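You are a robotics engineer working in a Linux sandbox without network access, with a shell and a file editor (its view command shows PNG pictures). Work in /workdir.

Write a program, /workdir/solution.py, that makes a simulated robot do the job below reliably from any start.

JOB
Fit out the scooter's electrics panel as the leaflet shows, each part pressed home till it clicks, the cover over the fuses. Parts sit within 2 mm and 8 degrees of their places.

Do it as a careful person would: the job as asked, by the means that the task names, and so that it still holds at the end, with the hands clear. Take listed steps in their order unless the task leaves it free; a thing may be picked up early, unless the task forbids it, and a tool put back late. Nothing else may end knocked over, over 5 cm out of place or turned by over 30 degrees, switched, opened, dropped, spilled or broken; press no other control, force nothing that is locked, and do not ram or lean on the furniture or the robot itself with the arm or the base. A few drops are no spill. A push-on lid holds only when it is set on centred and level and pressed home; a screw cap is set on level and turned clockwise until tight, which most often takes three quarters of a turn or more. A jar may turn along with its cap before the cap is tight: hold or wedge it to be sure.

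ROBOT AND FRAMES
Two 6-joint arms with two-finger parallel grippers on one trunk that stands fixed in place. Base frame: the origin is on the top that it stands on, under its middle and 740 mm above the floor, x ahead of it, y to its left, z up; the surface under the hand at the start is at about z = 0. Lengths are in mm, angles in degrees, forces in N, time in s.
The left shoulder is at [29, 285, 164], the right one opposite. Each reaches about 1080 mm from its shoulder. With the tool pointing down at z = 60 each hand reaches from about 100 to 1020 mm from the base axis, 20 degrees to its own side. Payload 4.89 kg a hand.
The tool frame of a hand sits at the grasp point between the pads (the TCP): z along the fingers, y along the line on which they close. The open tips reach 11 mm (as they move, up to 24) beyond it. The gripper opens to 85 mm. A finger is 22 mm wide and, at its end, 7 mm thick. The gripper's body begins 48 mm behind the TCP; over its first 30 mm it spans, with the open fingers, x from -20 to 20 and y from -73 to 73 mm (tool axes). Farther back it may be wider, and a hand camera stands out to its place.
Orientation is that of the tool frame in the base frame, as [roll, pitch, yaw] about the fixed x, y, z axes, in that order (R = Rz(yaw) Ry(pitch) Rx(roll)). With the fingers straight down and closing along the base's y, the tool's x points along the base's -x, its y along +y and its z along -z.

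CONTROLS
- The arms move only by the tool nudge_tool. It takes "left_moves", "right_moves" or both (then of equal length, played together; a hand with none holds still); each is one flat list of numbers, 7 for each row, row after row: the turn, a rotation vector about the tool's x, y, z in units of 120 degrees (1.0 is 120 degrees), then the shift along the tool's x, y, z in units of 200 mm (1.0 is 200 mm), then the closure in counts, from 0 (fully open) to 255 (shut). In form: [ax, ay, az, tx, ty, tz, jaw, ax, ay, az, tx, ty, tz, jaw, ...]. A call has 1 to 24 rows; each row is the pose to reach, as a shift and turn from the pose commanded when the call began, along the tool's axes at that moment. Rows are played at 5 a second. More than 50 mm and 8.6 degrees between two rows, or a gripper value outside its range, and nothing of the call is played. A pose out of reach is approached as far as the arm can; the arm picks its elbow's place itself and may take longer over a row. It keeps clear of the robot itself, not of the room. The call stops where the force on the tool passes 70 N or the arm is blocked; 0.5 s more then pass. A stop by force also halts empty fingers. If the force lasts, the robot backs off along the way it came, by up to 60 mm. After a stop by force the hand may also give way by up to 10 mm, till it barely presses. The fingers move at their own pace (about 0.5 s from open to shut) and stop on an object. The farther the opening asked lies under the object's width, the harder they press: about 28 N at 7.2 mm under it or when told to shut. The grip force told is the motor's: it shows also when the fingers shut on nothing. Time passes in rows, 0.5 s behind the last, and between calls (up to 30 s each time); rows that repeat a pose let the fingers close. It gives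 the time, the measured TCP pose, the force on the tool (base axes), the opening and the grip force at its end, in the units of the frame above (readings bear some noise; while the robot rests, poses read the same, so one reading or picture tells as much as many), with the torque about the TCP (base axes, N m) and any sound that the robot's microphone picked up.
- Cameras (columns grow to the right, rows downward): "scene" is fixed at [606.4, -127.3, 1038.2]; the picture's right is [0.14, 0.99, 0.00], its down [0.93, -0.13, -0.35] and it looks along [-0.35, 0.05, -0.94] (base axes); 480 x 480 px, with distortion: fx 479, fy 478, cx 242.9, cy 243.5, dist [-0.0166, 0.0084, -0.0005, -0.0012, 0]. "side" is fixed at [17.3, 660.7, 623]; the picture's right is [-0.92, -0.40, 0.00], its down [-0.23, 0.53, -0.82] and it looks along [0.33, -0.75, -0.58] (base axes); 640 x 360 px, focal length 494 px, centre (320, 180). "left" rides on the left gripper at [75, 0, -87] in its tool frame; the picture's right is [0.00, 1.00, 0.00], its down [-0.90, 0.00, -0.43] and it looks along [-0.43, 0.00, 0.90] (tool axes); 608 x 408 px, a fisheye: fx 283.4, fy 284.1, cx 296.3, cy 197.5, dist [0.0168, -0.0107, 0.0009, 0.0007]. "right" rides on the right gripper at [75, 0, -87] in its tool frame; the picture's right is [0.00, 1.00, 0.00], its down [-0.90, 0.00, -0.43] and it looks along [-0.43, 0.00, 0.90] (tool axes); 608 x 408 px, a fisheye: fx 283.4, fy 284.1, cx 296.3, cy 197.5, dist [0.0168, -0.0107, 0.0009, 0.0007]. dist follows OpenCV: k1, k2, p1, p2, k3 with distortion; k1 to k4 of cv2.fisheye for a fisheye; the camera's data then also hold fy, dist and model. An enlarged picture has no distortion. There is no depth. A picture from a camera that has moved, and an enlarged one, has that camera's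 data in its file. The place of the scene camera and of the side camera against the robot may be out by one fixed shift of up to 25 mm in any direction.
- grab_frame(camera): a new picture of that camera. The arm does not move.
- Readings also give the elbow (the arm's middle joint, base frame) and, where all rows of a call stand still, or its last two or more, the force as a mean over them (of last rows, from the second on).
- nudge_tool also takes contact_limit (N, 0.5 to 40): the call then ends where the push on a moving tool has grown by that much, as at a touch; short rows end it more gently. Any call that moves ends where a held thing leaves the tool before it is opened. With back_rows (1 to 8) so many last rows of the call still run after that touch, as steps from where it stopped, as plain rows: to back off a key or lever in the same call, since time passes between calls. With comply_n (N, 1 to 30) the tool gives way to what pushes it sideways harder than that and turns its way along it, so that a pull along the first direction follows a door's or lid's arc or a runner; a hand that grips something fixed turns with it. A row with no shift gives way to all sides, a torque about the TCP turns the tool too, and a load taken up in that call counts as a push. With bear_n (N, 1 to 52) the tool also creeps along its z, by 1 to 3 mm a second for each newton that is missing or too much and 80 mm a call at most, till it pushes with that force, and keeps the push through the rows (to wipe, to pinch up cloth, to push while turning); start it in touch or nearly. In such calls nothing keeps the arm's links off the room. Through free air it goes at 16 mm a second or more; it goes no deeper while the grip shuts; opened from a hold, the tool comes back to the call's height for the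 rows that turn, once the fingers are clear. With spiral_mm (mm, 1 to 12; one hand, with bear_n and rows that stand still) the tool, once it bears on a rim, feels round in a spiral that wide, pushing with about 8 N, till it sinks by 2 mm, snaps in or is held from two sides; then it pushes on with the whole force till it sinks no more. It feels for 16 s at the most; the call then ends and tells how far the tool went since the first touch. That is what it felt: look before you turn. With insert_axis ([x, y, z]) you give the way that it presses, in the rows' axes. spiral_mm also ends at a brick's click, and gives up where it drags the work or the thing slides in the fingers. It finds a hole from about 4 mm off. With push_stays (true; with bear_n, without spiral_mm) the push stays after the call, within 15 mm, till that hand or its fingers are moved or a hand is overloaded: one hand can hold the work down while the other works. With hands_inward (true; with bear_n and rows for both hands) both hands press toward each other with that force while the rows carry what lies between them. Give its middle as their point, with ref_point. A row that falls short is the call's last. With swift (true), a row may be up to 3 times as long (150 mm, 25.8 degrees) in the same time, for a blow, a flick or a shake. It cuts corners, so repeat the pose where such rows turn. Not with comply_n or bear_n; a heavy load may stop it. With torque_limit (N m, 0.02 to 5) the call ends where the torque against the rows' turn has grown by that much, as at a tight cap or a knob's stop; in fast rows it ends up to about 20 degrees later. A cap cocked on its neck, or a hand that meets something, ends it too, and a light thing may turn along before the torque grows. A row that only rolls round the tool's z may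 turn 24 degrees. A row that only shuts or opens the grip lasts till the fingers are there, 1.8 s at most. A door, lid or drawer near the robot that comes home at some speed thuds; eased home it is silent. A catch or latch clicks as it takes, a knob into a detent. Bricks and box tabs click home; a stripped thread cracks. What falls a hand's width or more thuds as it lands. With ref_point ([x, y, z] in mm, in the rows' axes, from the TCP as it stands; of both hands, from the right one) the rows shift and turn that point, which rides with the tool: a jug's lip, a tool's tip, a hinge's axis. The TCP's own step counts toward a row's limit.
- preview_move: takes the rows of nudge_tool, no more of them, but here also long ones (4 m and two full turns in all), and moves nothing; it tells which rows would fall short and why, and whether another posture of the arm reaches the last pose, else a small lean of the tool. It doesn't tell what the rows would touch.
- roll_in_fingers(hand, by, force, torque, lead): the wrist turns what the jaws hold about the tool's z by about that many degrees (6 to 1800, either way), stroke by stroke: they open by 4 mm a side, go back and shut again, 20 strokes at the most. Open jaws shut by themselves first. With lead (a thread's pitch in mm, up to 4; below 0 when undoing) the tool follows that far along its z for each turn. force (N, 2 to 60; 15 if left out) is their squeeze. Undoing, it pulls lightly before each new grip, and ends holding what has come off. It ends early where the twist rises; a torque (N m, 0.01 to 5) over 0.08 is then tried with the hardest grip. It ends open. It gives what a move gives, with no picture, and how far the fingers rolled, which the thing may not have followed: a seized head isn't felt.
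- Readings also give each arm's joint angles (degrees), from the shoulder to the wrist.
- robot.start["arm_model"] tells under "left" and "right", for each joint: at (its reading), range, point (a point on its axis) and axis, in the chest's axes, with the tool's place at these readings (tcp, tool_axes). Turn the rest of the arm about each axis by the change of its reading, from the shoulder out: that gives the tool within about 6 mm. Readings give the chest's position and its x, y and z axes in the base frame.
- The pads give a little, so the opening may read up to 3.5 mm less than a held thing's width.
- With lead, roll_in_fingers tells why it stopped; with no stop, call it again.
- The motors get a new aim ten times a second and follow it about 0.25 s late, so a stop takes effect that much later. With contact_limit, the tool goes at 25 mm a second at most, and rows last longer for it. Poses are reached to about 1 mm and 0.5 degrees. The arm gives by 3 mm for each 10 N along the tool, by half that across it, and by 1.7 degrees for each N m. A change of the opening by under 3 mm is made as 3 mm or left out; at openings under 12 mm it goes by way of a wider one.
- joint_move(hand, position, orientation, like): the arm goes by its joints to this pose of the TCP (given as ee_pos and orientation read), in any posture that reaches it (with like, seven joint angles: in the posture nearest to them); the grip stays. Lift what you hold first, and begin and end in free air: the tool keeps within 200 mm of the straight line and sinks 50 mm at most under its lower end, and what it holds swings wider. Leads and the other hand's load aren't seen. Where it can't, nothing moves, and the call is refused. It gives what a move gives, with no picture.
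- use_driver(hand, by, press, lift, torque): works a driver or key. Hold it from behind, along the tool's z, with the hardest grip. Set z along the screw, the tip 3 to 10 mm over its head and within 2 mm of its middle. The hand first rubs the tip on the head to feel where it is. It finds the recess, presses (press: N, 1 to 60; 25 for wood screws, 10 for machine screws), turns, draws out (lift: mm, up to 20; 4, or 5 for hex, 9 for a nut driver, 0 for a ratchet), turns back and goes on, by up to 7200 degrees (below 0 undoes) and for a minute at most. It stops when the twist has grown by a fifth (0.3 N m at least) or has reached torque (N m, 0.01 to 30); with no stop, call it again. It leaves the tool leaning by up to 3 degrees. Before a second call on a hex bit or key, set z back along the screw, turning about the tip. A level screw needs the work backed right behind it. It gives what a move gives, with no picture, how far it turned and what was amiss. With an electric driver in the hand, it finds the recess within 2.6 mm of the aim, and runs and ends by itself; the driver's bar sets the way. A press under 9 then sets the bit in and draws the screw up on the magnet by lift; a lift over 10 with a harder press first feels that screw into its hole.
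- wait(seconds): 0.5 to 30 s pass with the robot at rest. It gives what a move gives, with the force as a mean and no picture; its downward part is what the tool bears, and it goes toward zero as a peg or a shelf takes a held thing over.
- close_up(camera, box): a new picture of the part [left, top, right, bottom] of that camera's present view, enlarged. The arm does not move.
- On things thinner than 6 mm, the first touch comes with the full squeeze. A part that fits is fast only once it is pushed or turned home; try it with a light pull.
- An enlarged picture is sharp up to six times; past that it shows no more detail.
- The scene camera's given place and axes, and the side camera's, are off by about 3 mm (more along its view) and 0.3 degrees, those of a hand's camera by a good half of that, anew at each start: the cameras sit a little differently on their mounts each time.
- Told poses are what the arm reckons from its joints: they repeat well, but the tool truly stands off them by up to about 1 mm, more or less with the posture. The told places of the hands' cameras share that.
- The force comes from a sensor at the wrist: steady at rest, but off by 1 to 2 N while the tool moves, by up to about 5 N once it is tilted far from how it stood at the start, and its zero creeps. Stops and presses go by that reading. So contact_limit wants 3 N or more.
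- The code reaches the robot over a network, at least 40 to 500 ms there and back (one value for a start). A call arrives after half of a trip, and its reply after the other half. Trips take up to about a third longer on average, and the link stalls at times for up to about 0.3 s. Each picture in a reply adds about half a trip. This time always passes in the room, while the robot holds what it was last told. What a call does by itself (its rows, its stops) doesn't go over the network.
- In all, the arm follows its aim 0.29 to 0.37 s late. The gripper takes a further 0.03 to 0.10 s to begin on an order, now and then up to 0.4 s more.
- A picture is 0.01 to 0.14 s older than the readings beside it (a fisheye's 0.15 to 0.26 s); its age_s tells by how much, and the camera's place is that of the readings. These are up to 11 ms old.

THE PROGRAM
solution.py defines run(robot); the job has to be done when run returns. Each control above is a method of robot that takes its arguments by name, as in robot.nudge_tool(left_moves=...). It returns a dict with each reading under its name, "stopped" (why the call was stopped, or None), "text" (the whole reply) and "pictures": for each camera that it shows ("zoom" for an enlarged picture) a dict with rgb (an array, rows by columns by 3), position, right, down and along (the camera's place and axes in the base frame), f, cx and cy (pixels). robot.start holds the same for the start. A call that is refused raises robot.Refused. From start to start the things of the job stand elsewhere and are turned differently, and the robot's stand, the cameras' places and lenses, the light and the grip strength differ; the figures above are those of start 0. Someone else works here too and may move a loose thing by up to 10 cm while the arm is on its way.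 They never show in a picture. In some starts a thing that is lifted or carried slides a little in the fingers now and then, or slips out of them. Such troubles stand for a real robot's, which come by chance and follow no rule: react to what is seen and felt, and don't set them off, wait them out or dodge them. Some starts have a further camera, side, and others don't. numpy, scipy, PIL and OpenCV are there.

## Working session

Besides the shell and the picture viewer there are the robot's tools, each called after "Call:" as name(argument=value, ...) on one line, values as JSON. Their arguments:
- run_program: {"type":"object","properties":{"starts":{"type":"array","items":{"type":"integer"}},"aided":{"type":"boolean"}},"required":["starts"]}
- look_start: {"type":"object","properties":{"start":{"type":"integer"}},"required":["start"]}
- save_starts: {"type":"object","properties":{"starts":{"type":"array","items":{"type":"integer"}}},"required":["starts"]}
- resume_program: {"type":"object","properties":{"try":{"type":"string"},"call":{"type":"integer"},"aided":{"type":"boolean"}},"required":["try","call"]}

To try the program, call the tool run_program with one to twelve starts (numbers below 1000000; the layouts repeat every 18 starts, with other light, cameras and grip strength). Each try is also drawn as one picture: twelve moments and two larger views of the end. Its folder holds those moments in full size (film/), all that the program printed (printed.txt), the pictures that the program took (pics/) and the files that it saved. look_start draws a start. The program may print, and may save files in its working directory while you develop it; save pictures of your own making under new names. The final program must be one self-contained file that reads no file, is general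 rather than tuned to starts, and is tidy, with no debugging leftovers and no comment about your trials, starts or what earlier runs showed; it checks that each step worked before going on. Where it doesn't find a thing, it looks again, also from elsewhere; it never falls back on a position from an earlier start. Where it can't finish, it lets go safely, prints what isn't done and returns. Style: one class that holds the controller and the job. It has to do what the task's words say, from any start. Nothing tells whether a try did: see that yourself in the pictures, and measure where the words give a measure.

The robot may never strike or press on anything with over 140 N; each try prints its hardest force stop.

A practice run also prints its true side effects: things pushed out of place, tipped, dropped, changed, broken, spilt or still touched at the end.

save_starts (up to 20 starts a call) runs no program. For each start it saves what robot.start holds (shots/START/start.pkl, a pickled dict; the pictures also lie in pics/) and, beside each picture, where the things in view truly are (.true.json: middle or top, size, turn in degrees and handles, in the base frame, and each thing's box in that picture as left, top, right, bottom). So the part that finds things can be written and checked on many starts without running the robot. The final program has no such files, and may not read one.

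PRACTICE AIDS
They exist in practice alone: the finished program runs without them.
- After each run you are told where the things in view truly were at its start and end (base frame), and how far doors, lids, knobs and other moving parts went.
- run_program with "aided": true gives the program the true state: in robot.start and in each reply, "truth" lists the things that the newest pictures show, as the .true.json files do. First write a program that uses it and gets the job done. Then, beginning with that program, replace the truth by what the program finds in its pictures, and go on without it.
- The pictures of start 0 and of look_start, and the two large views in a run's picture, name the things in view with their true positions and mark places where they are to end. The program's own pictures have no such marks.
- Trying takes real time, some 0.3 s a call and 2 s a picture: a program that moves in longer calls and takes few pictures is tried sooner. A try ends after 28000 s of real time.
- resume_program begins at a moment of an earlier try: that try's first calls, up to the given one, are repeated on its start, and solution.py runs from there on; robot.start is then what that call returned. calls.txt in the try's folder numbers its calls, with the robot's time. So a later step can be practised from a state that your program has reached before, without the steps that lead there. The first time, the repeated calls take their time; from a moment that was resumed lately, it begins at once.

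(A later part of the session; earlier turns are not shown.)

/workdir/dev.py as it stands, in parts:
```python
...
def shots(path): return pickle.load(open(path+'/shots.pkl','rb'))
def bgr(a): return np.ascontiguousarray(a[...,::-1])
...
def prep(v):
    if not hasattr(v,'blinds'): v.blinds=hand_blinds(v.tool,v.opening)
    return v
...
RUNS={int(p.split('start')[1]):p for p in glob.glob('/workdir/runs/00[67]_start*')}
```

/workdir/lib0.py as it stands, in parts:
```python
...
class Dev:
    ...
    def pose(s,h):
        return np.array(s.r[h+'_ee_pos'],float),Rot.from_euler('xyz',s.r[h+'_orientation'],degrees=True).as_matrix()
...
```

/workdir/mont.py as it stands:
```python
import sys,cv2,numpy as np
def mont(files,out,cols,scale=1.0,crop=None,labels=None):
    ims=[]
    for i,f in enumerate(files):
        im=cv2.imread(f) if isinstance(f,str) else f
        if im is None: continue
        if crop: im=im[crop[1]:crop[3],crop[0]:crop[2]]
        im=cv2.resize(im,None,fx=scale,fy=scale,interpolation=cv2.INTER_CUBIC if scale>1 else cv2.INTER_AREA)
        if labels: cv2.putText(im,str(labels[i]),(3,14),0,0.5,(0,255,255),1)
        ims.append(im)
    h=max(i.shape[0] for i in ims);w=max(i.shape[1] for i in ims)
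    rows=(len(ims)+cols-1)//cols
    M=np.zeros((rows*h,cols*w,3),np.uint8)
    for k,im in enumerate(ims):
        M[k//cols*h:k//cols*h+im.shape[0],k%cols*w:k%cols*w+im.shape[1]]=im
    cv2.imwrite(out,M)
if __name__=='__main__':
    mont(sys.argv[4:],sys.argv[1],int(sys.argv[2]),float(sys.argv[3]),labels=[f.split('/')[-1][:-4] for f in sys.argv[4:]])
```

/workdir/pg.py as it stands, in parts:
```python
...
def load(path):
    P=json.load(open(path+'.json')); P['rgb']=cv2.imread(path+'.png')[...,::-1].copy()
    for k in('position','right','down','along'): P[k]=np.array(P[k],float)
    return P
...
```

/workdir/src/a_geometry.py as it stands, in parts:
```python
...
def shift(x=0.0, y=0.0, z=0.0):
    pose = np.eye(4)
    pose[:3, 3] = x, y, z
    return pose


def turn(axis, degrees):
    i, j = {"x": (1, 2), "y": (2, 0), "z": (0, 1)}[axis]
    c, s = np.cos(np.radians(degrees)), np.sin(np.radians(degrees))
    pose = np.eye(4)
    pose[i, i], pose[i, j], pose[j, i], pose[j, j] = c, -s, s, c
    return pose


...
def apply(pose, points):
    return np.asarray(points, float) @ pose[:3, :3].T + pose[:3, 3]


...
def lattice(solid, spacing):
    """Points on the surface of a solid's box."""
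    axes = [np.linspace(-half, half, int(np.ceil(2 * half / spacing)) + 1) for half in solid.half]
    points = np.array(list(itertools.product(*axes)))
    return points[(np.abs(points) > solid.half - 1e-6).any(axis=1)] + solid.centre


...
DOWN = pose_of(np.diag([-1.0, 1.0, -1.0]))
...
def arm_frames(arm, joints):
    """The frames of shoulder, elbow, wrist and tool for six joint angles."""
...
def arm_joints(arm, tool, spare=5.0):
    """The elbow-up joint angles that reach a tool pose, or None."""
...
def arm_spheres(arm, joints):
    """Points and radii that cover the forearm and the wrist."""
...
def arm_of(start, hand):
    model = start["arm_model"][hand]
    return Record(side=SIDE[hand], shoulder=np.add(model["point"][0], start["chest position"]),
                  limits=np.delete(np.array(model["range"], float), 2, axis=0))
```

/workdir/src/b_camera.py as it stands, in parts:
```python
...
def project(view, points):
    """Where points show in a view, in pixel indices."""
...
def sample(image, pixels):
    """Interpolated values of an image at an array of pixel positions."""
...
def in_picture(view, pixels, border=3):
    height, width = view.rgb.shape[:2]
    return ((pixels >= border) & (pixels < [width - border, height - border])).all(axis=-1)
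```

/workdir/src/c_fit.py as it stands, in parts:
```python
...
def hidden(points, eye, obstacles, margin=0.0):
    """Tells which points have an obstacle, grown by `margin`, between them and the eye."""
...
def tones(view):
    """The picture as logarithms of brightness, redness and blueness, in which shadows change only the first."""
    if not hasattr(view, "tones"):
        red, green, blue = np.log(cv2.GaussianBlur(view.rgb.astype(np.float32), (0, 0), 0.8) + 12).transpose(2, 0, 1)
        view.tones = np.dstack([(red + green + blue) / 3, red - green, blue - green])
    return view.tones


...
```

```bash
cd /workdir && cl(){ sed -E 's/\[?"(left|right) joints allow[^"]*",? ?\]?//' $1; }; echo == 2; cl runs/008_start2/printed.txt | cut -c1-170 | head -36; echo == 20;  cl runs/008_start20/printed.txt | cut -c1-170 | head -36; echo == 38;  cl runs/008_start38/printed.txt | cut -c1-170 | head -38; grep -h heard runs/008_start*/printed.txt | cut -c1-60
```

```text
== 2
mount right [-1.68  1.32  0.28] 0.9128795620452577
located voltage regulator [ 415.84 -105.22   -0.  ] 0.52 [416.0, -105.0, 16.0]
hover t 15.4 [ 416.3 -105.6   77.6] F [ 0.1 -0.3  0.6] T [0.05 0.   0.02] op 60.1 0.1 None 
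located voltage regulator [ 416.03 -105.1    -0.  ] 0.63 [416.0, -105.0, 16.0]
down t 21.2 [ 416.  -104.5   32.9] F [0.2 0.1 0.6] T [-0.04  0.02  0.  ] op 60.1 0.1 None 
gripped t 23.1 [ 416.  -104.4   33. ] F [0.1 0.2 0.7] T [-0.04  0.01 -0.02] op 43.9 31.7 None 
lifted t 24.9 [ 415.9 -104.4  143.7] F [-0.2 -0.1 -0.4] T [ 0.01 -0.02 -0.03] op 43.9 31.6 None 
0 [ 45.02  17.74 115.76 133.85  90.22  45.47] [ 0.01  0.   -1.  ]
1 [  44.71   17.75  115.5   132.89   89.79 -134.84] [-0.01 -0.   -1.  ]
over seat t 28.3 [330.9  38.9  92.3] F [-0.8  0.4  0.2] T [-0.06 -0.11  0.01] op 43.9 31.3 None 
hover in hand [-0.09  0.5   0.83] [ 0.09 -0.36  0.26] 0.68 panel [359.99 129.54  -0.64] -0.03 0.76
hover in hand [-0.45  0.31 -0.03] [0.1  0.1  0.18] 0.71 panel [360.52 129.62  -0.68] -0.11 0.73
h 10.8 t 35.8 [329.7  38.   68.5] F [-0.1  0.6  0.3] T [-0.11 -0.03 -0.02] op 43.9 31.7 None 
h 9.6 t 37.3 [329.6  38.1  67.3] F [0.1 0.3 0.7] T [-0.05 -0.01  0.  ] op 43.9 31.2 None 
h 8.4 t 38.8 [329.8  37.9  66.1] F [ 0.1 -0.1  0.4] T [0.02 0.01 0.  ] op 43.9 32.0 None 
h 7.1 t 40.3 [329.7  38.3  64.8] F [-0.6  0.1  0.5] T [-0.01 -0.09 -0.02] op 43.9 31.1 None 
h 5.9 t 41.8 [329.8  38.1  63.6] F [-0.1  0.   0.5] T [-0.01  0.   -0.02] op 43.9 31.0 None 
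h 6.0 t 43.3 [329.9  38.1  63.7] F [-0.3 -0.2  0.2] T [ 0.02 -0.03 -0.02] op 43.9 31.6 None 
h 5.4 t 44.8 [329.8  38.   63.1] F [1.1 0.1 2.1] T [ 0.03 -0.04 -0.02] op 43.9 31.3 None 
h 4.0 t 46.3 [330.1  37.9  61.7] F [ 1.  -0.4  0.5] T [ 0.   -0.02 -0.01] op 43.9 31.6 None 
h 3.7 t 47.8 [330.1  37.9  61.4] F [ 0.1 -0.2  0.3] T [ 0.04 -0.03  0.  ] op 43.9 32.3 None 
h 2.5 t 49.4 [330.3  38.1  60.2] F [-0.1  0.   0.2] T [ 0.   -0.03  0.01] op 43.9 31.4 None 
h 2.5 t 50.9 [330.3  38.1  60.2] F [-0.3 -0.2  0.3] T [ 0.   -0.05  0.02] op 43.9 32.2 None 
h 2.5 t 52.4 [330.3  38.1  60.2] F [ 0.  -0.3  0.1] T [ 0.03 -0.01  0.03] op 43.9 30.9 None 
h 1.0 t 53.9 [330.2  38.1  58.7] F [-0.4 -0.2  0.1] T [ 0.02 -0.08  0.02] op 43.9 31.4 None 
h 1.1 t 55.4 [330.2  38.1  58.8] F [-0.1 -0.4  0.2] T [ 0.01 -0.05  0.02] op 43.9 32.1 None 
h 0.5 t 56.9 [330.3  38.   58.2] F [-0.5 -0.1  1.6] T [ 0.   -0.12  0.03] op 43.9 31.9 None 
h 0.5 t 58.4 [330.3  38.   58.2] F [-0.5  0.   1.8] T [-0.03 -0.12  0.02] op 43.9 31.4 None 
h 0.5 t 59.9 [330.3  38.   58.2] F [-0.8 -0.3  3.3] T [-0.02 -0.12  0.02] op 43.9 31.6 None 
h 0.5 t 61.4 [330.4  38.1  58.2] F [-0.5 -0.4  3.2] T [ 0.   -0.1   0.02] op 43.9 31.7 None 
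h 0.5 t 62.9 [330.5  38.1  58.2] F [-1.1 -0.9  5.9] T [-0.02 -0.09  0.01] op 43.9 31.3 None 
h 0.5 t 64.4 [330.5  38.1  58.2] F [-0.9 -1.2  6.1] T [ 0.01 -0.08  0.02] op 43.9 31.7 None 
h 0.4 t 65.9 [330.4  38.1  58.1] F [ 0.7 -1.2  8.1] T [-0.01 -0.11  0.01] op 43.9 31.3 None 
h 0.4 t 67.4 [330.3  38.1  58.1] F [ 0.6 -1.3  7.9] T [ 0.01 -0.08  0.02] op 43.9 31.4 None 
h 0.4 t 69.0 [330.4  38.2  58.1] F [-1.7 -2.2 11.1] T [-0.04 -0.04  0.01] op 43.9 31.2 None 
h 0.4 t 70.5 [330.5  38.2  58.1] F [-1.5 -2.5 11. ] T [-0.02 -0.05  0.02] op 43.9 31.1 None 
== 20
mount right [-0.08  0.57 -1.27] 0.9304368990210067
located red fuse [ 418.9  -204.89    2.6 ] 0.89 [418.0, -215.0, 3.0]
hover t 16.2 [ 419.6 -236.2   67.3] F [-0.9  3.  -1.9] T [ 0.05 -0.05 -0.16] op 35.6 0.1 None 
located red fuse [ 418.73 -204.69    2.6 ] 0.93 [418.0, -215.0, 3.0]
down t 21.1 [ 420.3 -237.1   22.4] F [-0.8  2.8 -2.1] T [ 0.1  -0.03 -0.15] op 35.6 0.1 None 
gripped t 22.9 [ 420.3 -237.    22.4] F [-1.1  3.1 -1.9] T [ 0.04 -0.06 -0.19] op 18.7 34.7 None 
lifted t 24.5 [ 419.1 -236.2  132.3] F [-0.6  2.8 -2.2] T [ 0.1  -0.02 -0.15] op 18.7 34.9 None 
0 [ 61.19  51.45  55.96  80.55 103.89 154.68] [-0.   -0.5  -0.87]
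1 [ 46.99  28.21 114.31 165.44  70.1  -38.78] [ 0.    0.5  -0.87]
over seat t 32.6 [324.7 181.3  91.8] F [-0.5  1.9 -0.5] T [-0.19 -0.06 -0.07] op 18.7 34.2 None 
hover in hand [-0.34  0.35  0.39] [-0.04 -1.18  0.05] 0.95 panel [360.75 130.12  -0.36] -0.01 0.72
hover in hand [0.14 0.06 0.27] [-0.03 -0.35  0.03] 0.9 panel [360.56 130.05  -0.47] -0.01 0.76
h 9.9 t 39.1 [325.1 182.3  67.4] F [-0.1  2.3 -0.5] T [-0.23 -0.01 -0.01] op 18.7 35.2 None 
h 8.9 t 40.5 [325.  182.   66.4] F [-0.3  2.5 -0.2] T [-0.27 -0.04 -0.05] op 18.7 34.7 None 
h 8.7 t 41.9 [325.4 182.1  66.2] F [1.2 3.1 1.5] T [-0.07 -0.12 -0.11] op 18.7 34.7 None 
h 7.2 t 43.2 [325.5 182.1  64.7] F [0.1 3.6 1.6] T [-0.19 -0.11 -0.09] op 18.7 34.7 None 
h 7.0 t 44.6 [325.5 182.1  64.5] F [-0.6  3.   2.1] T [-0.17 -0.13 -0.09] op 18.7 34.7 None 
h 6.2 t 45.9 [325.6 182.3  63.7] F [-0.3  2.   3.6] T [-0.1  -0.04 -0.06] op 18.7 34.8 None 
h 6.0 t 47.3 [325.6 182.2  63.5] F [-1.   1.7  4.4] T [-0.09 -0.11 -0.08] op 18.7 34.7 None 
h 5.8 t 48.6 [325.6 182.1  63.3] F [-1.4  1.7  5.9] T [-0.13 -0.07 -0.07] op 18.7 34.5 None 
h 5.8 t 50.0 [325.6 182.1  63.3] F [-1.4  1.3  5.9] T [-0.08 -0.08 -0.07] op 18.7 34.3 None 
h 5.7 t 51.4 [325.6 182.1  63.2] F [-1.5  1.4  6.7] T [-0.14 -0.06 -0.05] op 18.7 35.3 None 
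h 4.8 t 52.7 [325.4 182.3  62.3] F [-1.5  1.1  6.6] T [-0.11 -0.04 -0.06] op 18.7 34.7 None 
h 4.8 t 54.1 [325.4 182.3  62.3] F [-1.6  1.1  6.6] T [-0.11 -0.04 -0.05] op 18.7 34.5 None 
h 4.7 t 55.5 [325.4 182.3  62.2] F [-1.3  1.   6.4] T [-0.08 -0.02 -0.04] op 18.7 34.9 None 
h 4.4 t 56.9 [325.4 182.3  61.9] F [-2.2  0.8  8.1] T [-0.12 -0.09 -0.08] op 18.7 34.7 None 
h 4.3 t 58.2 [325.4 182.3  61.8] F [-2.   0.3  8.3] T [-0.06 -0.05 -0.06] op 18.7 34.7 None 
h 4.0 t 59.6 [325.5 182.   61.5] F [-2.1  0.8  8.6] T [-0.12 -0.08 -0.07] op 18.7 34.8 None 
h 3.6 t 61.0 [325.5 182.   61.1] F [-2.   0.3  9.9] T [-0.1  -0.02 -0.04] op 18.7 34.8 None 
h 3.6 t 62.4 [325.5 182.   61.1] F [-1.5  0.   9.8] T [-0.06  0.04  0.  ] op 18.7 35.1 None 
h 3.4 t 63.8 [325.5 182.1  60.9] F [-2.7  0.2 10.7] T [-0.08 -0.1  -0.08] op 18.7 35.2 None 
h 3.0 t 65.2 [325.5 182.1  60.5] F [-2.5  0.  11.9] T [-0.06 -0.03 -0.04] op 18.7 34.9 None 
h 0.7 t 66.5 [325.6 182.2  58.2] F [-1.5  0.9  6.8] T [-0.07 -0.05 -0.01] op 18.7 35.1 None 'heard: snap']
h 0.7 t 67.9 [325.6 182.2  58.2] F [-1.3  1.4  6.8] T [-0.12 -0.03  0.  ] op 18.7 34.6 None 
h 0.7 t 69.3 [325.6 182.2  58.2] F [-2.1  0.8  8.6] T [-0.13 -0.11 -0.03] op 18.7 34.6 None 
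h 0.7 t 70.6 [325.6 182.2  58.2] F [-1.4  0.7  8.3] T [-0.09 -0.03  0.02] op 18.7 34.8 None 
== 38
mount left [ 0.38 -0.02 -0.69] 0.8387212512171214
located lamp relay [437.86 466.57  14.  ] 0.62 [438.0, 449.0, 14.0]
hover t 15.0 [439.6 430.7  71.5] F [ 1.2 -1.   1.9] T [-0.08  0.15  0.09] op 43.8 0.1 None 
located lamp relay [437.95 467.33  14.  ] 0.75 [438.0, 449.0, 14.0]
down t 19.8 [440.  432.6  26.7] F [ 1.2 -1.3  2. ] T [-0.07  0.15  0.09] op 43.8 0.0 None 
gripped t 21.5 [440.  432.6  26.8] F [ 1.1 -1.3  2.5] T [-0.04  0.15  0.07] op 28.0 25.7 None 
lifted t 23.0 [439.2 432.5 136.8] F [ 0.9 -1.3  0.6] T [0.05 0.13 0.04] op 28.0 25.8 None 
0 [ 30.4   22.66 153.54 216.92 111.09  22.42] [ 0.71  0.   -0.71]
1 [ 37.52  23.52 110.26 102.33 124.02 137.29] [-0.    0.71 -0.71]
2 None [-0.71 -0.   -0.71]
3 [ -11.58    3.89  145.78  138.49   46.12 -106.17] [ 0.   -0.71 -0.71]
over seat t 27.9 [405.5 182.1  94.5] F [ 0.5  1.4 -2.2] T [-0.39  0.02 -0.16] op 28.0 25.9 None 
hover in hand [-0.95  1.01  0.43] [-0.05 -0.1   0.09] 0.86 panel [360.29 129.14  -0.33] -0.07 0.55
hover in hand [-0.35  0.   -0.15] [-0.02 -0.02  0.  ] 0.77 panel [360.1  129.12  -0.11] -0.06 0.54
h 9.0 t 34.2 [405.4 183.9  67.6] F [ 0.5  1.3 -2.7] T [-0.43  0.02 -0.14] op 28.0 25.9 None 
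h 9.0 t 35.5 [405.4 183.9  67.6] F [ 0.2  1.5 -2.7] T [-0.45 -0.01 -0.11] op 28.0 25.9 None 
h 7.8 t 36.8 [405.4 183.7  66.4] F [ 0.7  1.4 -2.3] T [-0.4   0.04 -0.16] op 28.0 26.0 None 
h 7.2 t 38.2 [404.8 183.   65.8] F [-1.8 -1.1  0.7] T [-0.51  0.1  -0.21] op 28.0 25.8 None 
h 6.2 t 39.5 [404.8 182.7  64.8] F [-0.5  0.6  0.8] T [-0.46  0.06 -0.17] op 28.0 25.6 None 
h 5.5 t 40.8 [404.5 182.8  64.1] F [-0.2 -2.1  3.3] T [-0.51  0.06 -0.18] op 28.0 25.3 None 
h 5.3 t 42.1 [404.5 182.7  63.9] F [-0.7  0.4  4.5] T [-0.47  0.1  -0.2 ] op 28.0 26.1 None 
h 5.3 t 43.5 [404.5 182.7  63.9] F [-0.7  0.3  4.3] T [-0.47  0.1  -0.19] op 28.0 25.5 None 
h 4.6 t 44.8 [404.7 183.   63.2] F [-1.4  0.7  7.5] T [-0.48  0.12 -0.21] op 28.0 25.7 None 
h 4.6 t 46.1 [404.7 183.   63.2] F [-1.8  0.9  7.3] T [-0.51  0.08 -0.16] op 28.0 26.2 None 
h 4.1 t 47.4 [404.5 183.1  62.7] F [-1.6  0.8  7.2] T [-0.51  0.11 -0.2 ] op 28.0 25.5 None 
h 3.9 t 48.7 [404.5 183.1  62.5] F [-2.   0.7  8.3] T [-0.49  0.1  -0.2 ] op 28.0 25.7 None 
h 3.3 t 50.1 [404.7 182.9  61.9] F [-2.6  0.8 10.2] T [-0.59  0.13 -0.2 ] op 28.0 26.2 None 
h 3.3 t 51.4 [404.7 182.9  61.9] F [-2.7  1.  10.6] T [-0.55  0.12 -0.22] op 28.0 26.2 None 
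h 3.0 t 52.7 [404.7 182.9  61.6] F [-3.   1.  11.8] T [-0.59  0.13 -0.21] op 28.0 26.2 None 
h 0.6 t 54.0 [404.9 182.7  59.2] F [-2.7  0.6  7.6] T [-0.53  0.09 -0.16] op 28.0 26.0 None 'heard: snap']
h 0.5 t 55.4 [404.9 182.7  59.1] F [-2.4  0.8  7.5] T [-0.57  0.11 -0.16] op 28.0 25.8 None 
h 0.1 t 56.7 [404.9 182.8  58.7] F [-2.2 -2.1  7.7] T [-0.59  0.11 -0.19] op 28.0 25.9 None 
h -0.4 t 58.0 [404.5 182.9  58.2] F [-2.1 -2.6  7.7] T [-0.61  0.13 -0.21] op 28.0 25.3 None 
h -0.5 t 59.3 [404.5 182.9  58.1] F [-2.5 -2.4  9. ] T [-0.62  0.1  -0.16] op 28.0 25.6 None 
h -0.6 t 60.6 [404.5 182.9  58. ] F [-3.4 -2.6 12.3] T [-0.63  0.14 -0.2 ] op 28.0 26.2 None 
h -0.6 t 62.0 [404.5 182.9  58. ] F [-3.2 -2.8 12.3] T [-0.62  0.17 -0.22] op 28.0 26.0 None 
h -0.6 t 63.3 [404.5 182.9  58. ] F [-4.2 -2.8 15.6] T [-0.66  0.17 -0.22] op 28.0 26.5 None 
h -0.6 t 64.6 [404.5 182.9  58. ] F [-4.3 -2.7 15.9] T [-0.65  0.17 -0.15] op 28.0 26.1 None 
h -0.6 t 81.0 [330.4  37.7  57.1] F [-4.4 -3.9 18.6] T [-0.2
h 0.7 t 66.5 [325.6 182.2  58.2] F [-1.5  0.9  6.8] T [-0.07
h 0.6 t 54.0 [404.9 182.7  59.2] F [-2.7  0.6  7.6] T [-0.53
```

```bash
cd /workdir && cl(){ sed -E 's/\[?"(left|right) joints allow[^"]*",? ?\]?//' $1; }; cl runs/008_start56/printed.txt | grep -v '^left_\|^right_\|^chest\|^t:' | cut -c1-200 | head -62
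```

```text
mount right [ 1.34  1.89 -1.98] 0.8331829966945554
above t 13.5 [ 449.9 -400.2   15.7] F [0.4 0.1 0. ] T [-0.03  0.07 -0.02] op 85.1 0.1 None 
op 85 tilt 0 corner 3.28 t 14.8 [ 449.9 -400.1   14.4] F [ 0.3 -0.4  0. ] T [0.05 0.05 0.  ] op 85.1 0.1 None 
op 85 tilt 0 corner 2.28 t 16.1 [ 450.  -400.    13.4] F [-0.2  0.   0.1] T [-0.01  0.01 -0.01] op 85.1 0.1 None 
op 85 tilt 0 corner 1.38 t 17.5 [ 450.1 -400.1   12.5] F [0.1 0.  0.4] T [-0.01  0.05 -0.01] op 85.1 0.0 None 
op 85 tilt 0 corner 0.28 t 18.8 [ 450.2 -400.1   11.4] F [ 0.2 -0.4  0.3] T [ 0.03  0.06 -0.02] op 85.1 0.0 None 
op 85 tilt 0 corner 0.18 t 20.3 [ 450.2 -400.1   11.3] F [-0.2  0.   2.9] T [-0.03  0.    0.01] op 85.1 0.8 None 
op 85 tilt 0 corner 0.29 t 21.7 [ 450.3 -400.1   11.2] F [-1.1 -0.2  6.1] T [ 0.04  0.02 -0.01] op 85.6 0.9 None 
op 85 tilt 0 corner 0.21 t 23.0 [ 450.3 -400.1   11.1] F [-2.1  0.3  9.1] T [ 0.02  0.05 -0.02] op 85.6 1.3 None 
op 85 tilt 0 corner 0.21 t 24.4 [ 450.4 -400.1   11.1] F [-2.8  1.  12.6] T [-0.06  0.08 -0.02] op 85.6 1.6 None 
above t 30.1 [ 449.9 -400.4   28. ] F [ 0.1 -0.3 -0.2] T [ 0.05  0.04 -0.01] op 30.4 0.0 None 
op 30 tilt 0 corner 3.50 t 31.4 [ 450.  -400.4   27.2] F [-0.2 -0.5 -0.3] T [0.06 0.01 0.01] op 30.4 0.0 None 
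op 30 tilt 0 corner 2.20 t 32.8 [ 450.  -400.3   25.9] F [ 0.1 -0.3  0.4] T [ 0.03  0.03 -0.01] op 30.4 0.0 None 
op 30 tilt 0 corner 1.30 t 34.1 [ 450.  -400.3   25. ] F [-0.3 -0.2  0.3] T [ 0.02 -0.01 -0.01] op 30.4 0.0 None 
op 30 tilt 0 corner 0.20 t 35.4 [ 449.9 -400.3   23.9] F [-0.2 -0.5  0.1] T [ 0.05 -0.02 -0.01] op 30.4 0.1 None 
op 30 tilt 0 corner 0.08 t 36.7 [ 450.  -400.3   23.8] F [-0.7 -0.7  3. ] T [ 0.11 -0.01  0.  ] op 30.4 0.1 None 
op 30 tilt 0 corner 0.01 t 38.2 [ 450.3 -400.3   23.7] F [-2.  -0.4  5.9] T [ 0.11 -0.01 -0.01] op 30.8 0.1 None 
op 30 tilt 0 corner 0.01 t 39.5 [ 450.4 -400.3   23.7] F [-1.9 -0.2  8.7] T [0.12 0.12 0.  ] op 30.8 1.0 None 
op 30 tilt 0 corner 0.06 t 40.9 [ 450.4 -400.5   23.7] F [-3.5  0.  11.6] T [0.13 0.06 0.  ] op 31.3 1.9 None 
op 30 tilt 0 corner -0.02 t 42.8 [ 450.9 -400.5   23.7] F [-0.4 -1.7 13.4] T [0.08 0.15 0.  ] op 30.4 1.2 None 
above t 48.9 [ 450.4 -399.5   28.2] F [-0.1 -1.1 -1.1] T [-0.04  0.    0.01] op 30.4 0.0 None 
op 30 tilt 45 corner 2.58 t 50.3 [ 450.1 -399.4   27.1] F [-0.2 -0.7 -1.8] T [-0.14  0.01  0.02] op 30.4 0.1 None 
op 30 tilt 45 corner 1.48 t 51.6 [ 450.1 -399.4   26. ] F [-0.2 -0.8 -1.3] T [-0.11  0.01  0.01] op 30.4 0.1 None 
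op 30 tilt 45 corner 0.38 t 52.9 [ 450.1 -399.5   24.9] F [-0.1 -1.1 -1.7] T [-0.1   0.02  0.  ] op 30.4 0.0 None 
op 30 tilt 45 corner 0.29 t 54.3 [ 450.2 -399.5   24.8] F [-0.7 -1.   1.2] T [-0.14 -0.02 -0.01] op 30.4 0.0 None 
op 30 tilt 45 corner 0.21 t 55.6 [ 450.3 -399.4   24.7] F [-1.4 -1.3  4.1] T [-0.21 -0.06  0.  ] op 30.4 0.0 None 
op 30 tilt 45 corner 0.13 t 57.0 [ 450.6 -399.4   24.6] F [-2.3 -1.8  6.9] T [-0.26 -0.09  0.02] op 30.4 0.0 None 
op 30 tilt 45 corner 0.13 t 58.4 [ 450.6 -399.4   24.6] F [-2.  -1.8  7.4] T [-0.22 -0.06  0.01] op 30.4 0.3 None 
op 30 tilt 45 corner 0.17 t 59.7 [ 451.1 -399.2   24.6] F [-3.6 -2.  10.9] T [-0.23 -0.03 -0.02] op 30.8 1.0 None 
op 30 tilt 45 corner 0.18 t 61.0 [ 451.2 -399.2   24.6] F [-4.4 -2.3 14.2] T [-0.23  0.03 -0.05] op 30.8 1.5 None 
right joints allow a turn about the tool's z of: [290.0, -50.0]
the right forearm leant on something, up to 46 N
hardest press of base, trunk or arm so far: 42 N
stops so far: 1
stopped in row 12 (right hand): the arm was blocked (forearm on something outside); the commanded pose is now the measured one
right joints allow a turn about the tool's z of: [290.0, -50.0]
the right forearm leant on something, up to 48 N
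hardest press of base, trunk or arm so far: 48 N
stops so far: 2
stopped in row 3 (right hand): the arm was blocked (forearm on something outside); the commanded pose is now the measured one
right joints allow a turn about the tool's z of: [290.0, -50.0]
the right forearm leant on something, up to 141 N
hardest press of base, trunk or arm so far: 127 N
stops so far: 3
stopped in row 3 (right hand): the arm was blocked (forearm on something outside); the commanded pose is now the measured one
above t 69.9 [ 416.2 -352.9   34.5] F [-0.5 -1.   1.1] T [ 0.08 -0.11 -0.1 ] op 30.4 0.0 stopped in row 3 (right hand): the arm was blocked (forearm on something outside); the commanded pose is now th
op 30 tilt -45 corner 8.01 t 71.2 [ 416.  -352.7   33.5] F [-1.3 -0.6  1.4] T [ 0.   -0.21 -0.12] op 30.4 0.0 None 'hardest press of base, trunk or arm so far: 127 N', 'stops so far: 3']
op 30 tilt -45 corner 7.01 t 72.6 [ 416.1 -352.9   32.5] F [-0.9 -0.4  1.3] T [-0.03 -0.18 -0.1 ] op 30.4 0.0 None 'hardest press of base, trunk or arm so far: 127 N', 'stops so far: 3']
op 30 tilt -45 corner 5.91 t 73.9 [ 416.2 -352.8   31.4] F [-1.1 -0.6  1.5] T [-0.01 -0.18 -0.11] op 30.4 0.0 None 'hardest press of base, trunk or arm so far: 127 N', 'stops so far: 3']
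op 30 tilt -45 corner 4.91 t 75.2 [ 416.  -352.6   30.4] F [-1.  -0.8  1.6] T [ 0.01 -0.19 -0.1 ] op 30.4 0.0 None 'hardest press of base, trunk or arm so far: 127 N', 'stops so far: 3']
op 30 tilt -45 corner 4.40 t 76.5 [ 416.  -352.7   29.9] F [-1.  -0.4  3.5] T [ 0.02 -0.19 -0.09] op 30.4 0.0 None 'hardest press of base, trunk or arm so far: 127 N', 'stops so far: 3']
op 30 tilt -45 corner 4.36 t 77.9 [ 416.1 -352.7   29.9] F [-1.5  0.   5.2] T [ 0.   -0.2  -0.09] op 29.9 0.1 None 'hardest press of base, trunk or arm so far: 127 N', 'stops so far: 3']
op 30 tilt -45 corner 4.09 t 79.2 [ 416.5 -352.7   29.6] F [-1.2  0.1  7.5] T [ 0.11 -0.29 -0.13] op 30.4 0.1 None 'hardest press of base, trunk or arm so far: 127 N', 'stops so far: 3']
op 30 tilt -45 corner 3.87 t 80.5 [ 416.6 -352.7   29.4] F [-0.1  1.5 10.5] T [ 0.1  -0.33 -0.1 ] op 30.4 0.1 None 'hardest press of base, trunk or arm so far: 127 N', 'stops so far: 3']
op 30 tilt -45 corner 3.58 t 81.9 [ 417.3 -352.7   29.1] F [ 1.1  2.5 13.1] T [ 0.07 -0.33 -0.06] op 30.8 0.2 None 'hardest press of base, trunk or arm so far: 127 N', 'stops so far: 3']
right joints allow a turn about the tool's z of: [290.0, -50.0]
the right forearm leant on something, up to 149 N
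hardest press of base, trunk or arm so far: 134 N
stops so far: 4
stopped in row 3 (right hand): the arm was blocked (forearm on something outside); the commanded pose is now the measured one
right joints allow a turn about the tool's z of: [300.0, -50.0]
the right forearm leant on something, up to 56 N
```

View /workdir/runs/008_start56/film.png

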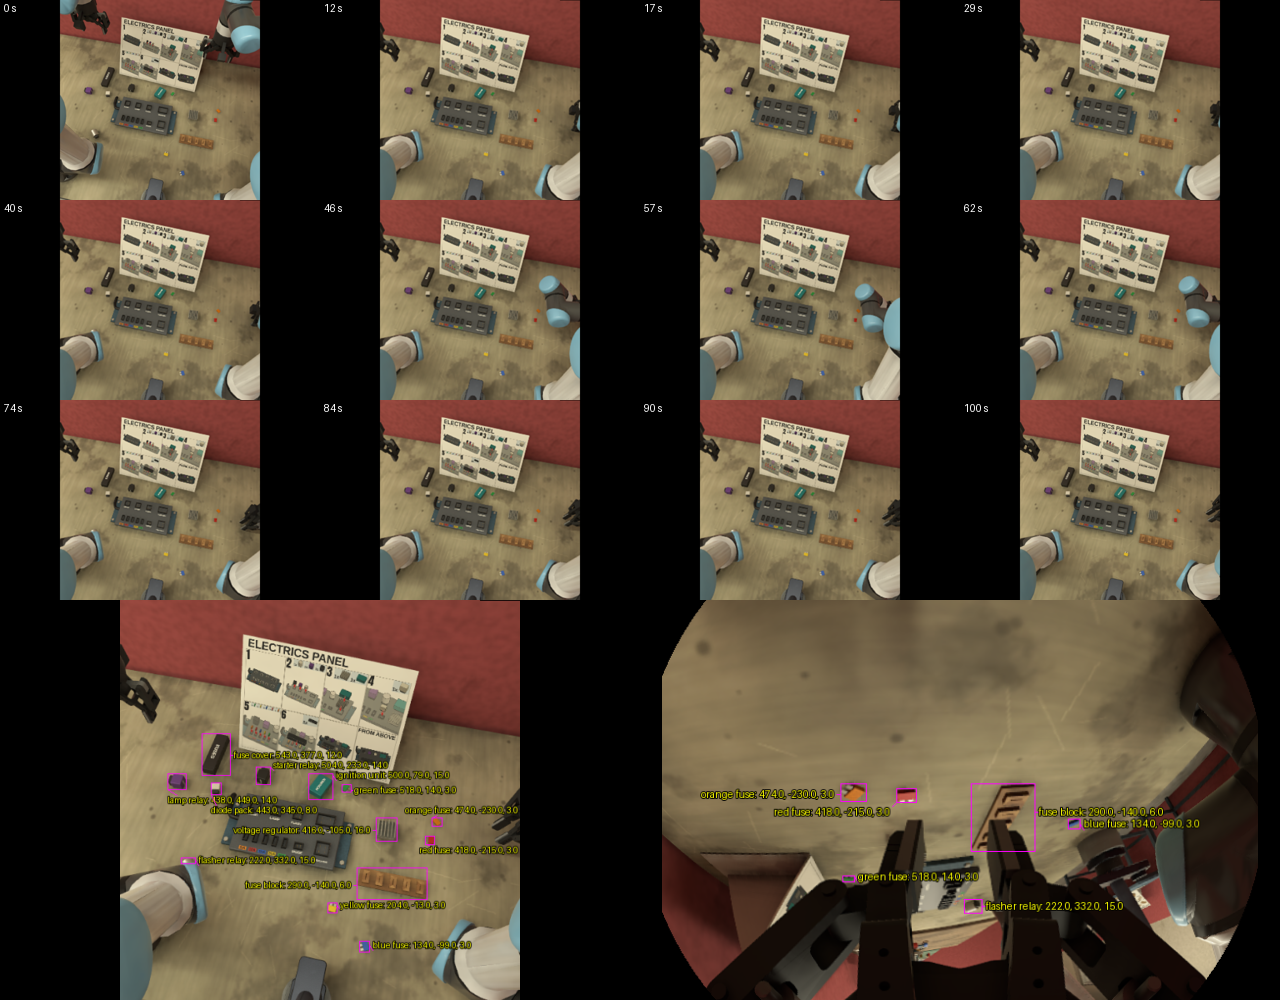

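```bash
cd /workdir && grep -A22 -m1 '^t:' runs/008_start56/printed.txt | grep 'right'; grep 'right_joint\|right_elbow\|right_ee\|right_ori' runs/008_start56/printed.txt | tail -8; cat > t7.py <<'E'
from dev import *
st=pickle.load(open('shots/2/start.pkl','rb')); arm=arm_of(st,'right'); print(arm)
for tilt in (45,-45,-60):
  for z in (80,28):
    T=shift(450,-400,z)@turn('z',90)@turn('y',tilt)@DOWN; j=arm_joints(arm,T,-3); p,r=arm_spheres(arm,j); print(tilt,j,(p[:,2]-r).min()); print([f[:3,3] for f in arm_frames(arm,j)])
E
python t7.py; python mont.py v/a.png 3 0.8 runs/008_start56/film/*0[4-9]*; ls runs/008_start56/film
```

```text
right_ee_pos: [405.0, -378.3, 34.6]
right_orientation: [161.4, 18.2, -88.7]
right_wrist_force: [-0.8, -1.3, 1.4]
right_torque: [0.12, -0.19, -0.11]
right_opening: 30.4
right_grip_force: 0.1
right_joint angles: [-22.2, 6.8, 0.0, 131.4, 113.7, 81.7, -118.3]
right_elbow: [109.1, -432.0, 585.9]
right joints allow a turn about the tool's z of: [290.0, -50.0]
the right forearm leant on something, up to 46 N
right_ee_pos: [416.4, -350.1, 84.6]
right_orientation: [166.8, 28.6, -87.6]
right_joint angles: [-24.2, 1.0, 0.0, 129.4, 104.6, 71.7, -124.2]
right_elbow: [70.0, -416.9, 588.9]
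right_ee_pos: [417.0, -348.9, 84.4]
right_orientation: [167.1, 29.0, -87.2]
right_joint angles: [-24.2, 1.1, 0.0, 129.4, 104.7, 71.4, -124.6]
right_elbow: [70.0, -416.9, 588.9]
namespace(side=-1, shoulder=array([  60.1, -419.9,  164. ]), limits=array([[-170.,  170.],
       [ -95.,  112.],
       [   2.,  164.],
       [ -66.,  273.],
       [-170.,  170.],
       [-175.,  175.]]))
45 [  8.12  11.11 132.59 135.66 134.43 -78.59] 206.11984104714452
[array([  60.1, -419.9,  164. ]), array([ 141.17, -408.33,  581.04]), array([ 370.92, -375.53,  265.11]), array([ 450., -400.,   80.])]
45 [  8.12  19.38 134.44 145.78 134.43 -78.59] 154.11984104714452
[array([  60.1, -419.9,  164. ]), array([ 199.73, -399.97,  564.91]), array([ 370.92, -375.53,  213.11]), array([ 450., -400.,   28.])]
-45 [ -39.89    5.36  130.65  103.34   57.14 -139.77] 206.11984104714432
[array([  60.1, -419.9,  164. ]), array([  90.58, -445.37,  587.14]), array([ 299.48, -619.96,  305.1 ]), array([ 450., -400.,   80.])]
-45 [ -39.89   12.71  133.42  113.46   57.14 -139.77] 154.11984104714452
[array([  60.1, -419.9,  164. ]), array([ 131.85, -479.87,  578.59]), array([ 299.48, -619.96,  253.1 ]), array([ 450., -400.,   28.])]
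-60 [ -43.94   13.08  126.87   89.72   51.42 -152.58] 156.00000000000006
[array([  60.1, -419.9,  164. ]), array([ 129.37, -486.66,  577.97]), array([ 310.96, -661.68,  277.87]), array([ 450., -400.,   80.])]
-60 [ -43.94   20.32  128.86   98.95   51.42 -152.58] 104.00000000000006
[array([  60.1, -419.9,  164. ]), array([ 166.38, -522.34,  562.54]), array([ 310.96, -661.68,  225.87]), array([ 450., -400.,   28.])]
00_0s.png
01_12s.png
02_17s.png
03_29s.png
04_40s.png
05_46s.png
06_57s.png
07_62s.png
08_74s.png
09_84s.png
10_90s.png
11_100s.png
```

View /workdir/v/a.png

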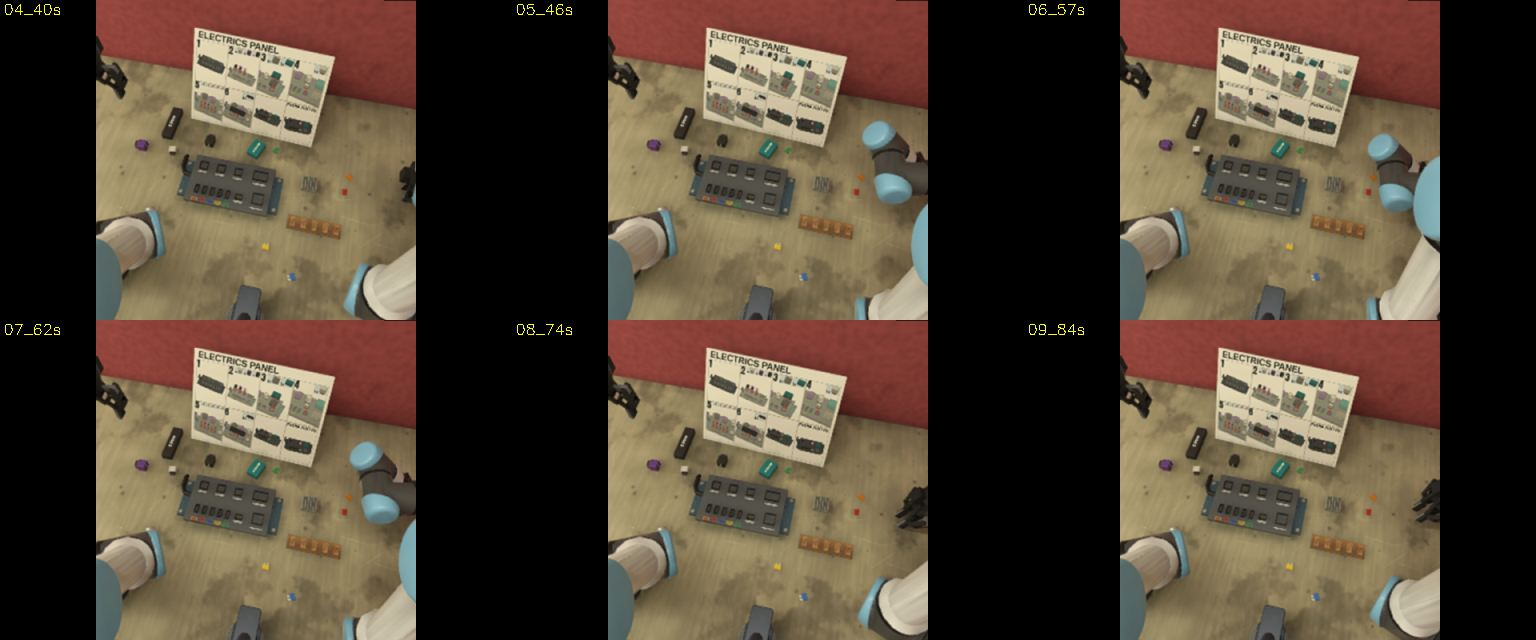

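```bash
cd /workdir && cat > t7.py <<'E'
from dev import *
st=pickle.load(open('shots/2/start.pkl','rb')); arm=arm_of(st,'right')
for j in ([-22.2, 6.8, 131.4, 113.7, 81.7, -118.3],[-24.2, 1.0, 129.4, 104.6, 71.7, -124.2]): print([f[:3,3] for f in arm_frames(arm,j)])
ims=[]
for k in range(18):
    S=[v for v in shots(RUNS[k]) if v.tag=='survey']
    for v in (S[0],S[2]):
        im=bgr(v.rgb).copy(); s=np.sign(v.pose[1,3])
        for y in (600,700,800): 
            for p in project(v,np.array([(x,s*y,0) for x in range(0,801,50)])): cv2.circle(im,tuple(p.astype(int)),2,(0,255,0),-1)
        cv2.putText(im,str(k)+v.hand,(5,25),0,1,(0,255,255),2); ims.append(im[:290])
mont(ims,'v/a.png',6,0.43)
E
python t7.py
```

```text
[array([  60.1, -419.9,  164. ]), array([ 106.69, -438.91,  586.01]), array([ 348.6 , -537.64,  293.78]), array([ 404.74, -378.09,   34.41])]
[array([  60.1, -419.9,  164. ]), array([  66.87, -422.94,  588.94]), array([ 339.15, -545.31,  334.87]), array([ 416.14, -349.69,   84.49])]
```

View /workdir/v/a.png

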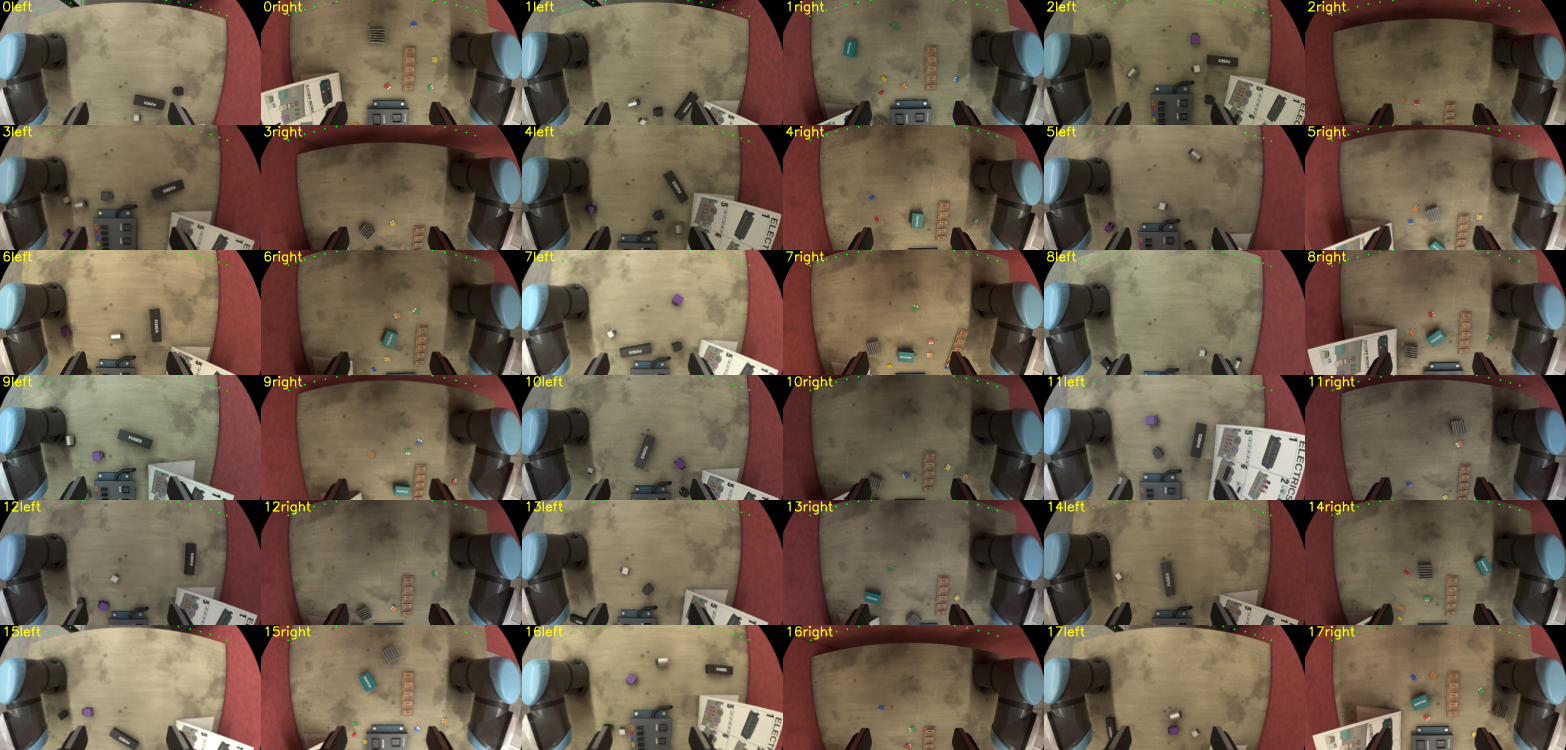

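```bash
cd /workdir && cat > t8.py <<'E'
from dev import *
def rest(solids,R):
    pts=np.vstack([lattice(s,100) for s in solids]); q=apply(R,pts); c=(q.min(0)+q.max(0))/2
    return shift(-c[0],-c[1],-q[:,2].min())@R
def tone(rgb):
    l=np.log(np.asarray(rgb,np.float32)+6); return np.stack([l.mean(-1),l[...,0]-l[...,1],l[...,2]-l[...,1]],-1)
D={}
def add(n,t): D.setdefault(n,[]).append(t)
for k in range(18):
    A=shots(RUNS[k]); T=A[-1].truth; blk=np.array(T['fuse block']['centre'])
    for v in A:
        if v.tag!='survey': continue
        prep(v); im=tone(v.rgb); s=np.sign(v.pose[1,3])
        g=np.array([(x,v.pose[1,3]+y,0) for x in range(150,560,10) for y in range(-100,160,10)]); px=project(v,g); ok=in_picture(v,px)&~hidden(g,v.pose[:3,3],v.blinds,5)
        tt=sample(im,px[ok]); ref=np.median(tt,0); add('tableabs',ref)
        if abs(v.pose[1,3])>300:
            g=np.array([(x,s*y,0) for x in range(150,640,10) for y in range(490,560,10)]); px=project(v,g); ok=in_picture(v,px)&~hidden(g,v.pose[:3,3],v.blinds,5)
            for t in sample(im,px[ok])[::5]: add('table',t-ref)
        def pts(n,P):
            P=np.array(P,float); px=project(v,P); ok=in_picture(v,px)&~hidden(P,v.pose[:3,3],v.blinds,10)&(np.linalg.norm(P[:,:2]-v.pose[:2,3],axis=1)<330)
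            for t in sample(im,px[ok]): add(n,t-ref)
        for n,t in T.items():
            c=np.array(t['centre']); c[2]=t['foot_top_z'][1]
            if n in('fuse cover','ignition unit'):
                pts(n,[c+apply(turn('z',t['yaw']),[a,b,0]) for a in (-15,15) for b in (-12,12)])
            elif n=='leaflet': pass
            elif n=='fuse block': pts(n,[c+[a,b,-6] for a in(-10,10) for b in (-48,-16,16,48)])
            elif t['size'][0]==5: pts(n,[c-apply(turn('z',t['yaw']),[3,0,0])])
            else: pts(n,[c+[a,b,0] for a in (-4,4) for b in (-4,4)])
        if k!=7: pts('panel',[blk+[70+a,270+b,18] for a in (0,-10) for b in range(-100,101,40)])
        if abs(v.pose[1,3])>300:
            w=im[60:200,585]; [add('wall',t-ref) for t in w[::10]] if s>0 else 0
for n,t in D.items():
    t=np.array(t); print('%-18s'%n,len(t),'l',np.percentile(t[:,0],[2,10,50,90,98]),'a',np.percentile(t[:,1],[2,50,98]),'b',np.percentile(t[:,2],[2,50,98]))
E
python t8.py
```

```text
tableabs           72 l [4.48 4.54 4.71 4.94 5.06] a [-0.    0.08  0.15] b [-0.3  -0.23 -0.15]
table              2484 l [-1.07 -0.36 -0.04  0.11  0.17] a [-0.02  0.01  0.61] b [-0.03 -0.    0.11]
diode pack         104 l [-0.41 -0.05  0.37  0.61  0.64] a [-0.05 -0.03  0.01] b [0.   0.12 0.14]
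fuse cover         90 l [-1.03 -0.99 -0.79 -0.49 -0.18] a [-0.06 -0.03  0.04] b [0.08 0.13 0.17]
wall               252 l [-0.61 -0.54 -0.46 -0.38 -0.29] a [-0.01  0.59  0.63] b [0.13 0.17 0.22]
starter relay      92 l [-1.28 -0.98 -0.71 -0.34 -0.13] a [-0.09 -0.04  0.03] b [0.05 0.15 0.19]
flasher relay      100 l [-0.23 -0.08  0.43  0.72  0.77] a [-0.11 -0.04  0.09] b [0.07 0.14 0.23]
panel              376 l [-0.48 -0.37 -0.09 -0.    0.02] a [-0.1  -0.07 -0.04] b [0.09 0.2  0.22]
voltage regulator  102 l [-1.23 -0.91 -0.28  0.07  0.17] a [-0.08 -0.03  0.05] b [-0.09  0.11  0.15]
red fuse           23 l [-0.81 -0.6  -0.28 -0.02  0.05] a [0.63 0.89 1.26] b [-0.03  0.1   0.15]
blue fuse          26 l [-0.49 -0.35 -0.12  0.08  0.17] a [-0.6  -0.48 -0.34] b [0.62 0.79 0.85]
yellow fuse        25 l [-0.35 -0.22  0.07  0.27  0.3 ] a [0.04 0.09 0.16] b [-1.52 -1.04 -0.67]
fuse block         226 l [-0.3  -0.25 -0.08  0.08  0.11] a [0.08 0.14 0.26] b [-0.22 -0.05  0.03]
lamp relay         95 l [-1.09 -0.44 -0.18  0.07  0.13] a [0.18 0.27 0.38] b [0.44 0.69 0.8 ]
ignition unit      99 l [-0.73 -0.45 -0.23  0.05  0.12] a [-0.96 -0.78 -0.52] b [0.15 0.18 0.21]
orange fuse        25 l [-0.63 -0.39  0.    0.17  0.22] a [0.29 0.41 0.51] b [-1.03 -0.64 -0.27]
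green fuse         22 l [-0.51 -0.41 -0.2   0.    0.05] a [-0.95 -0.82 -0.62] b [-0.54 -0.42 -0.23]
```

```bash
cd /workdir && cat > t9.py <<'E'
from dev import *
ims=[]
for k in (3,9,13,15):
  for v in [v for v in shots(RUNS[k]) if v.tag=='survey'][1:3]:
    prep(v); im=tones(v)
    g=np.array([(x,v.pose[1,3]+y,0) for x in range(150,560,10) for y in range(-100,160,10)]); px=project(v,g); ok=in_picture(v,px)&~hidden(g,v.pose[:3,3],v.blinds,5)
    tt=sample(im,px[ok]); ref=np.array([np.median(tt[:,0]),np.median(tt[:,1]),np.percentile(tt[:,2],25)]); d=im-ref
    f=np.dstack([128+d[...,2]*600,128+d[...,0]*100,128+d[...,1]*600]).clip(0,255).astype(np.uint8)
    ims+=[bgr(v.rgb)[:300,40:570],f[:300,40:570]]
mont(ims,'v/a.png',4,0.75)
E
python t9.py
```

```text
(no output)
```

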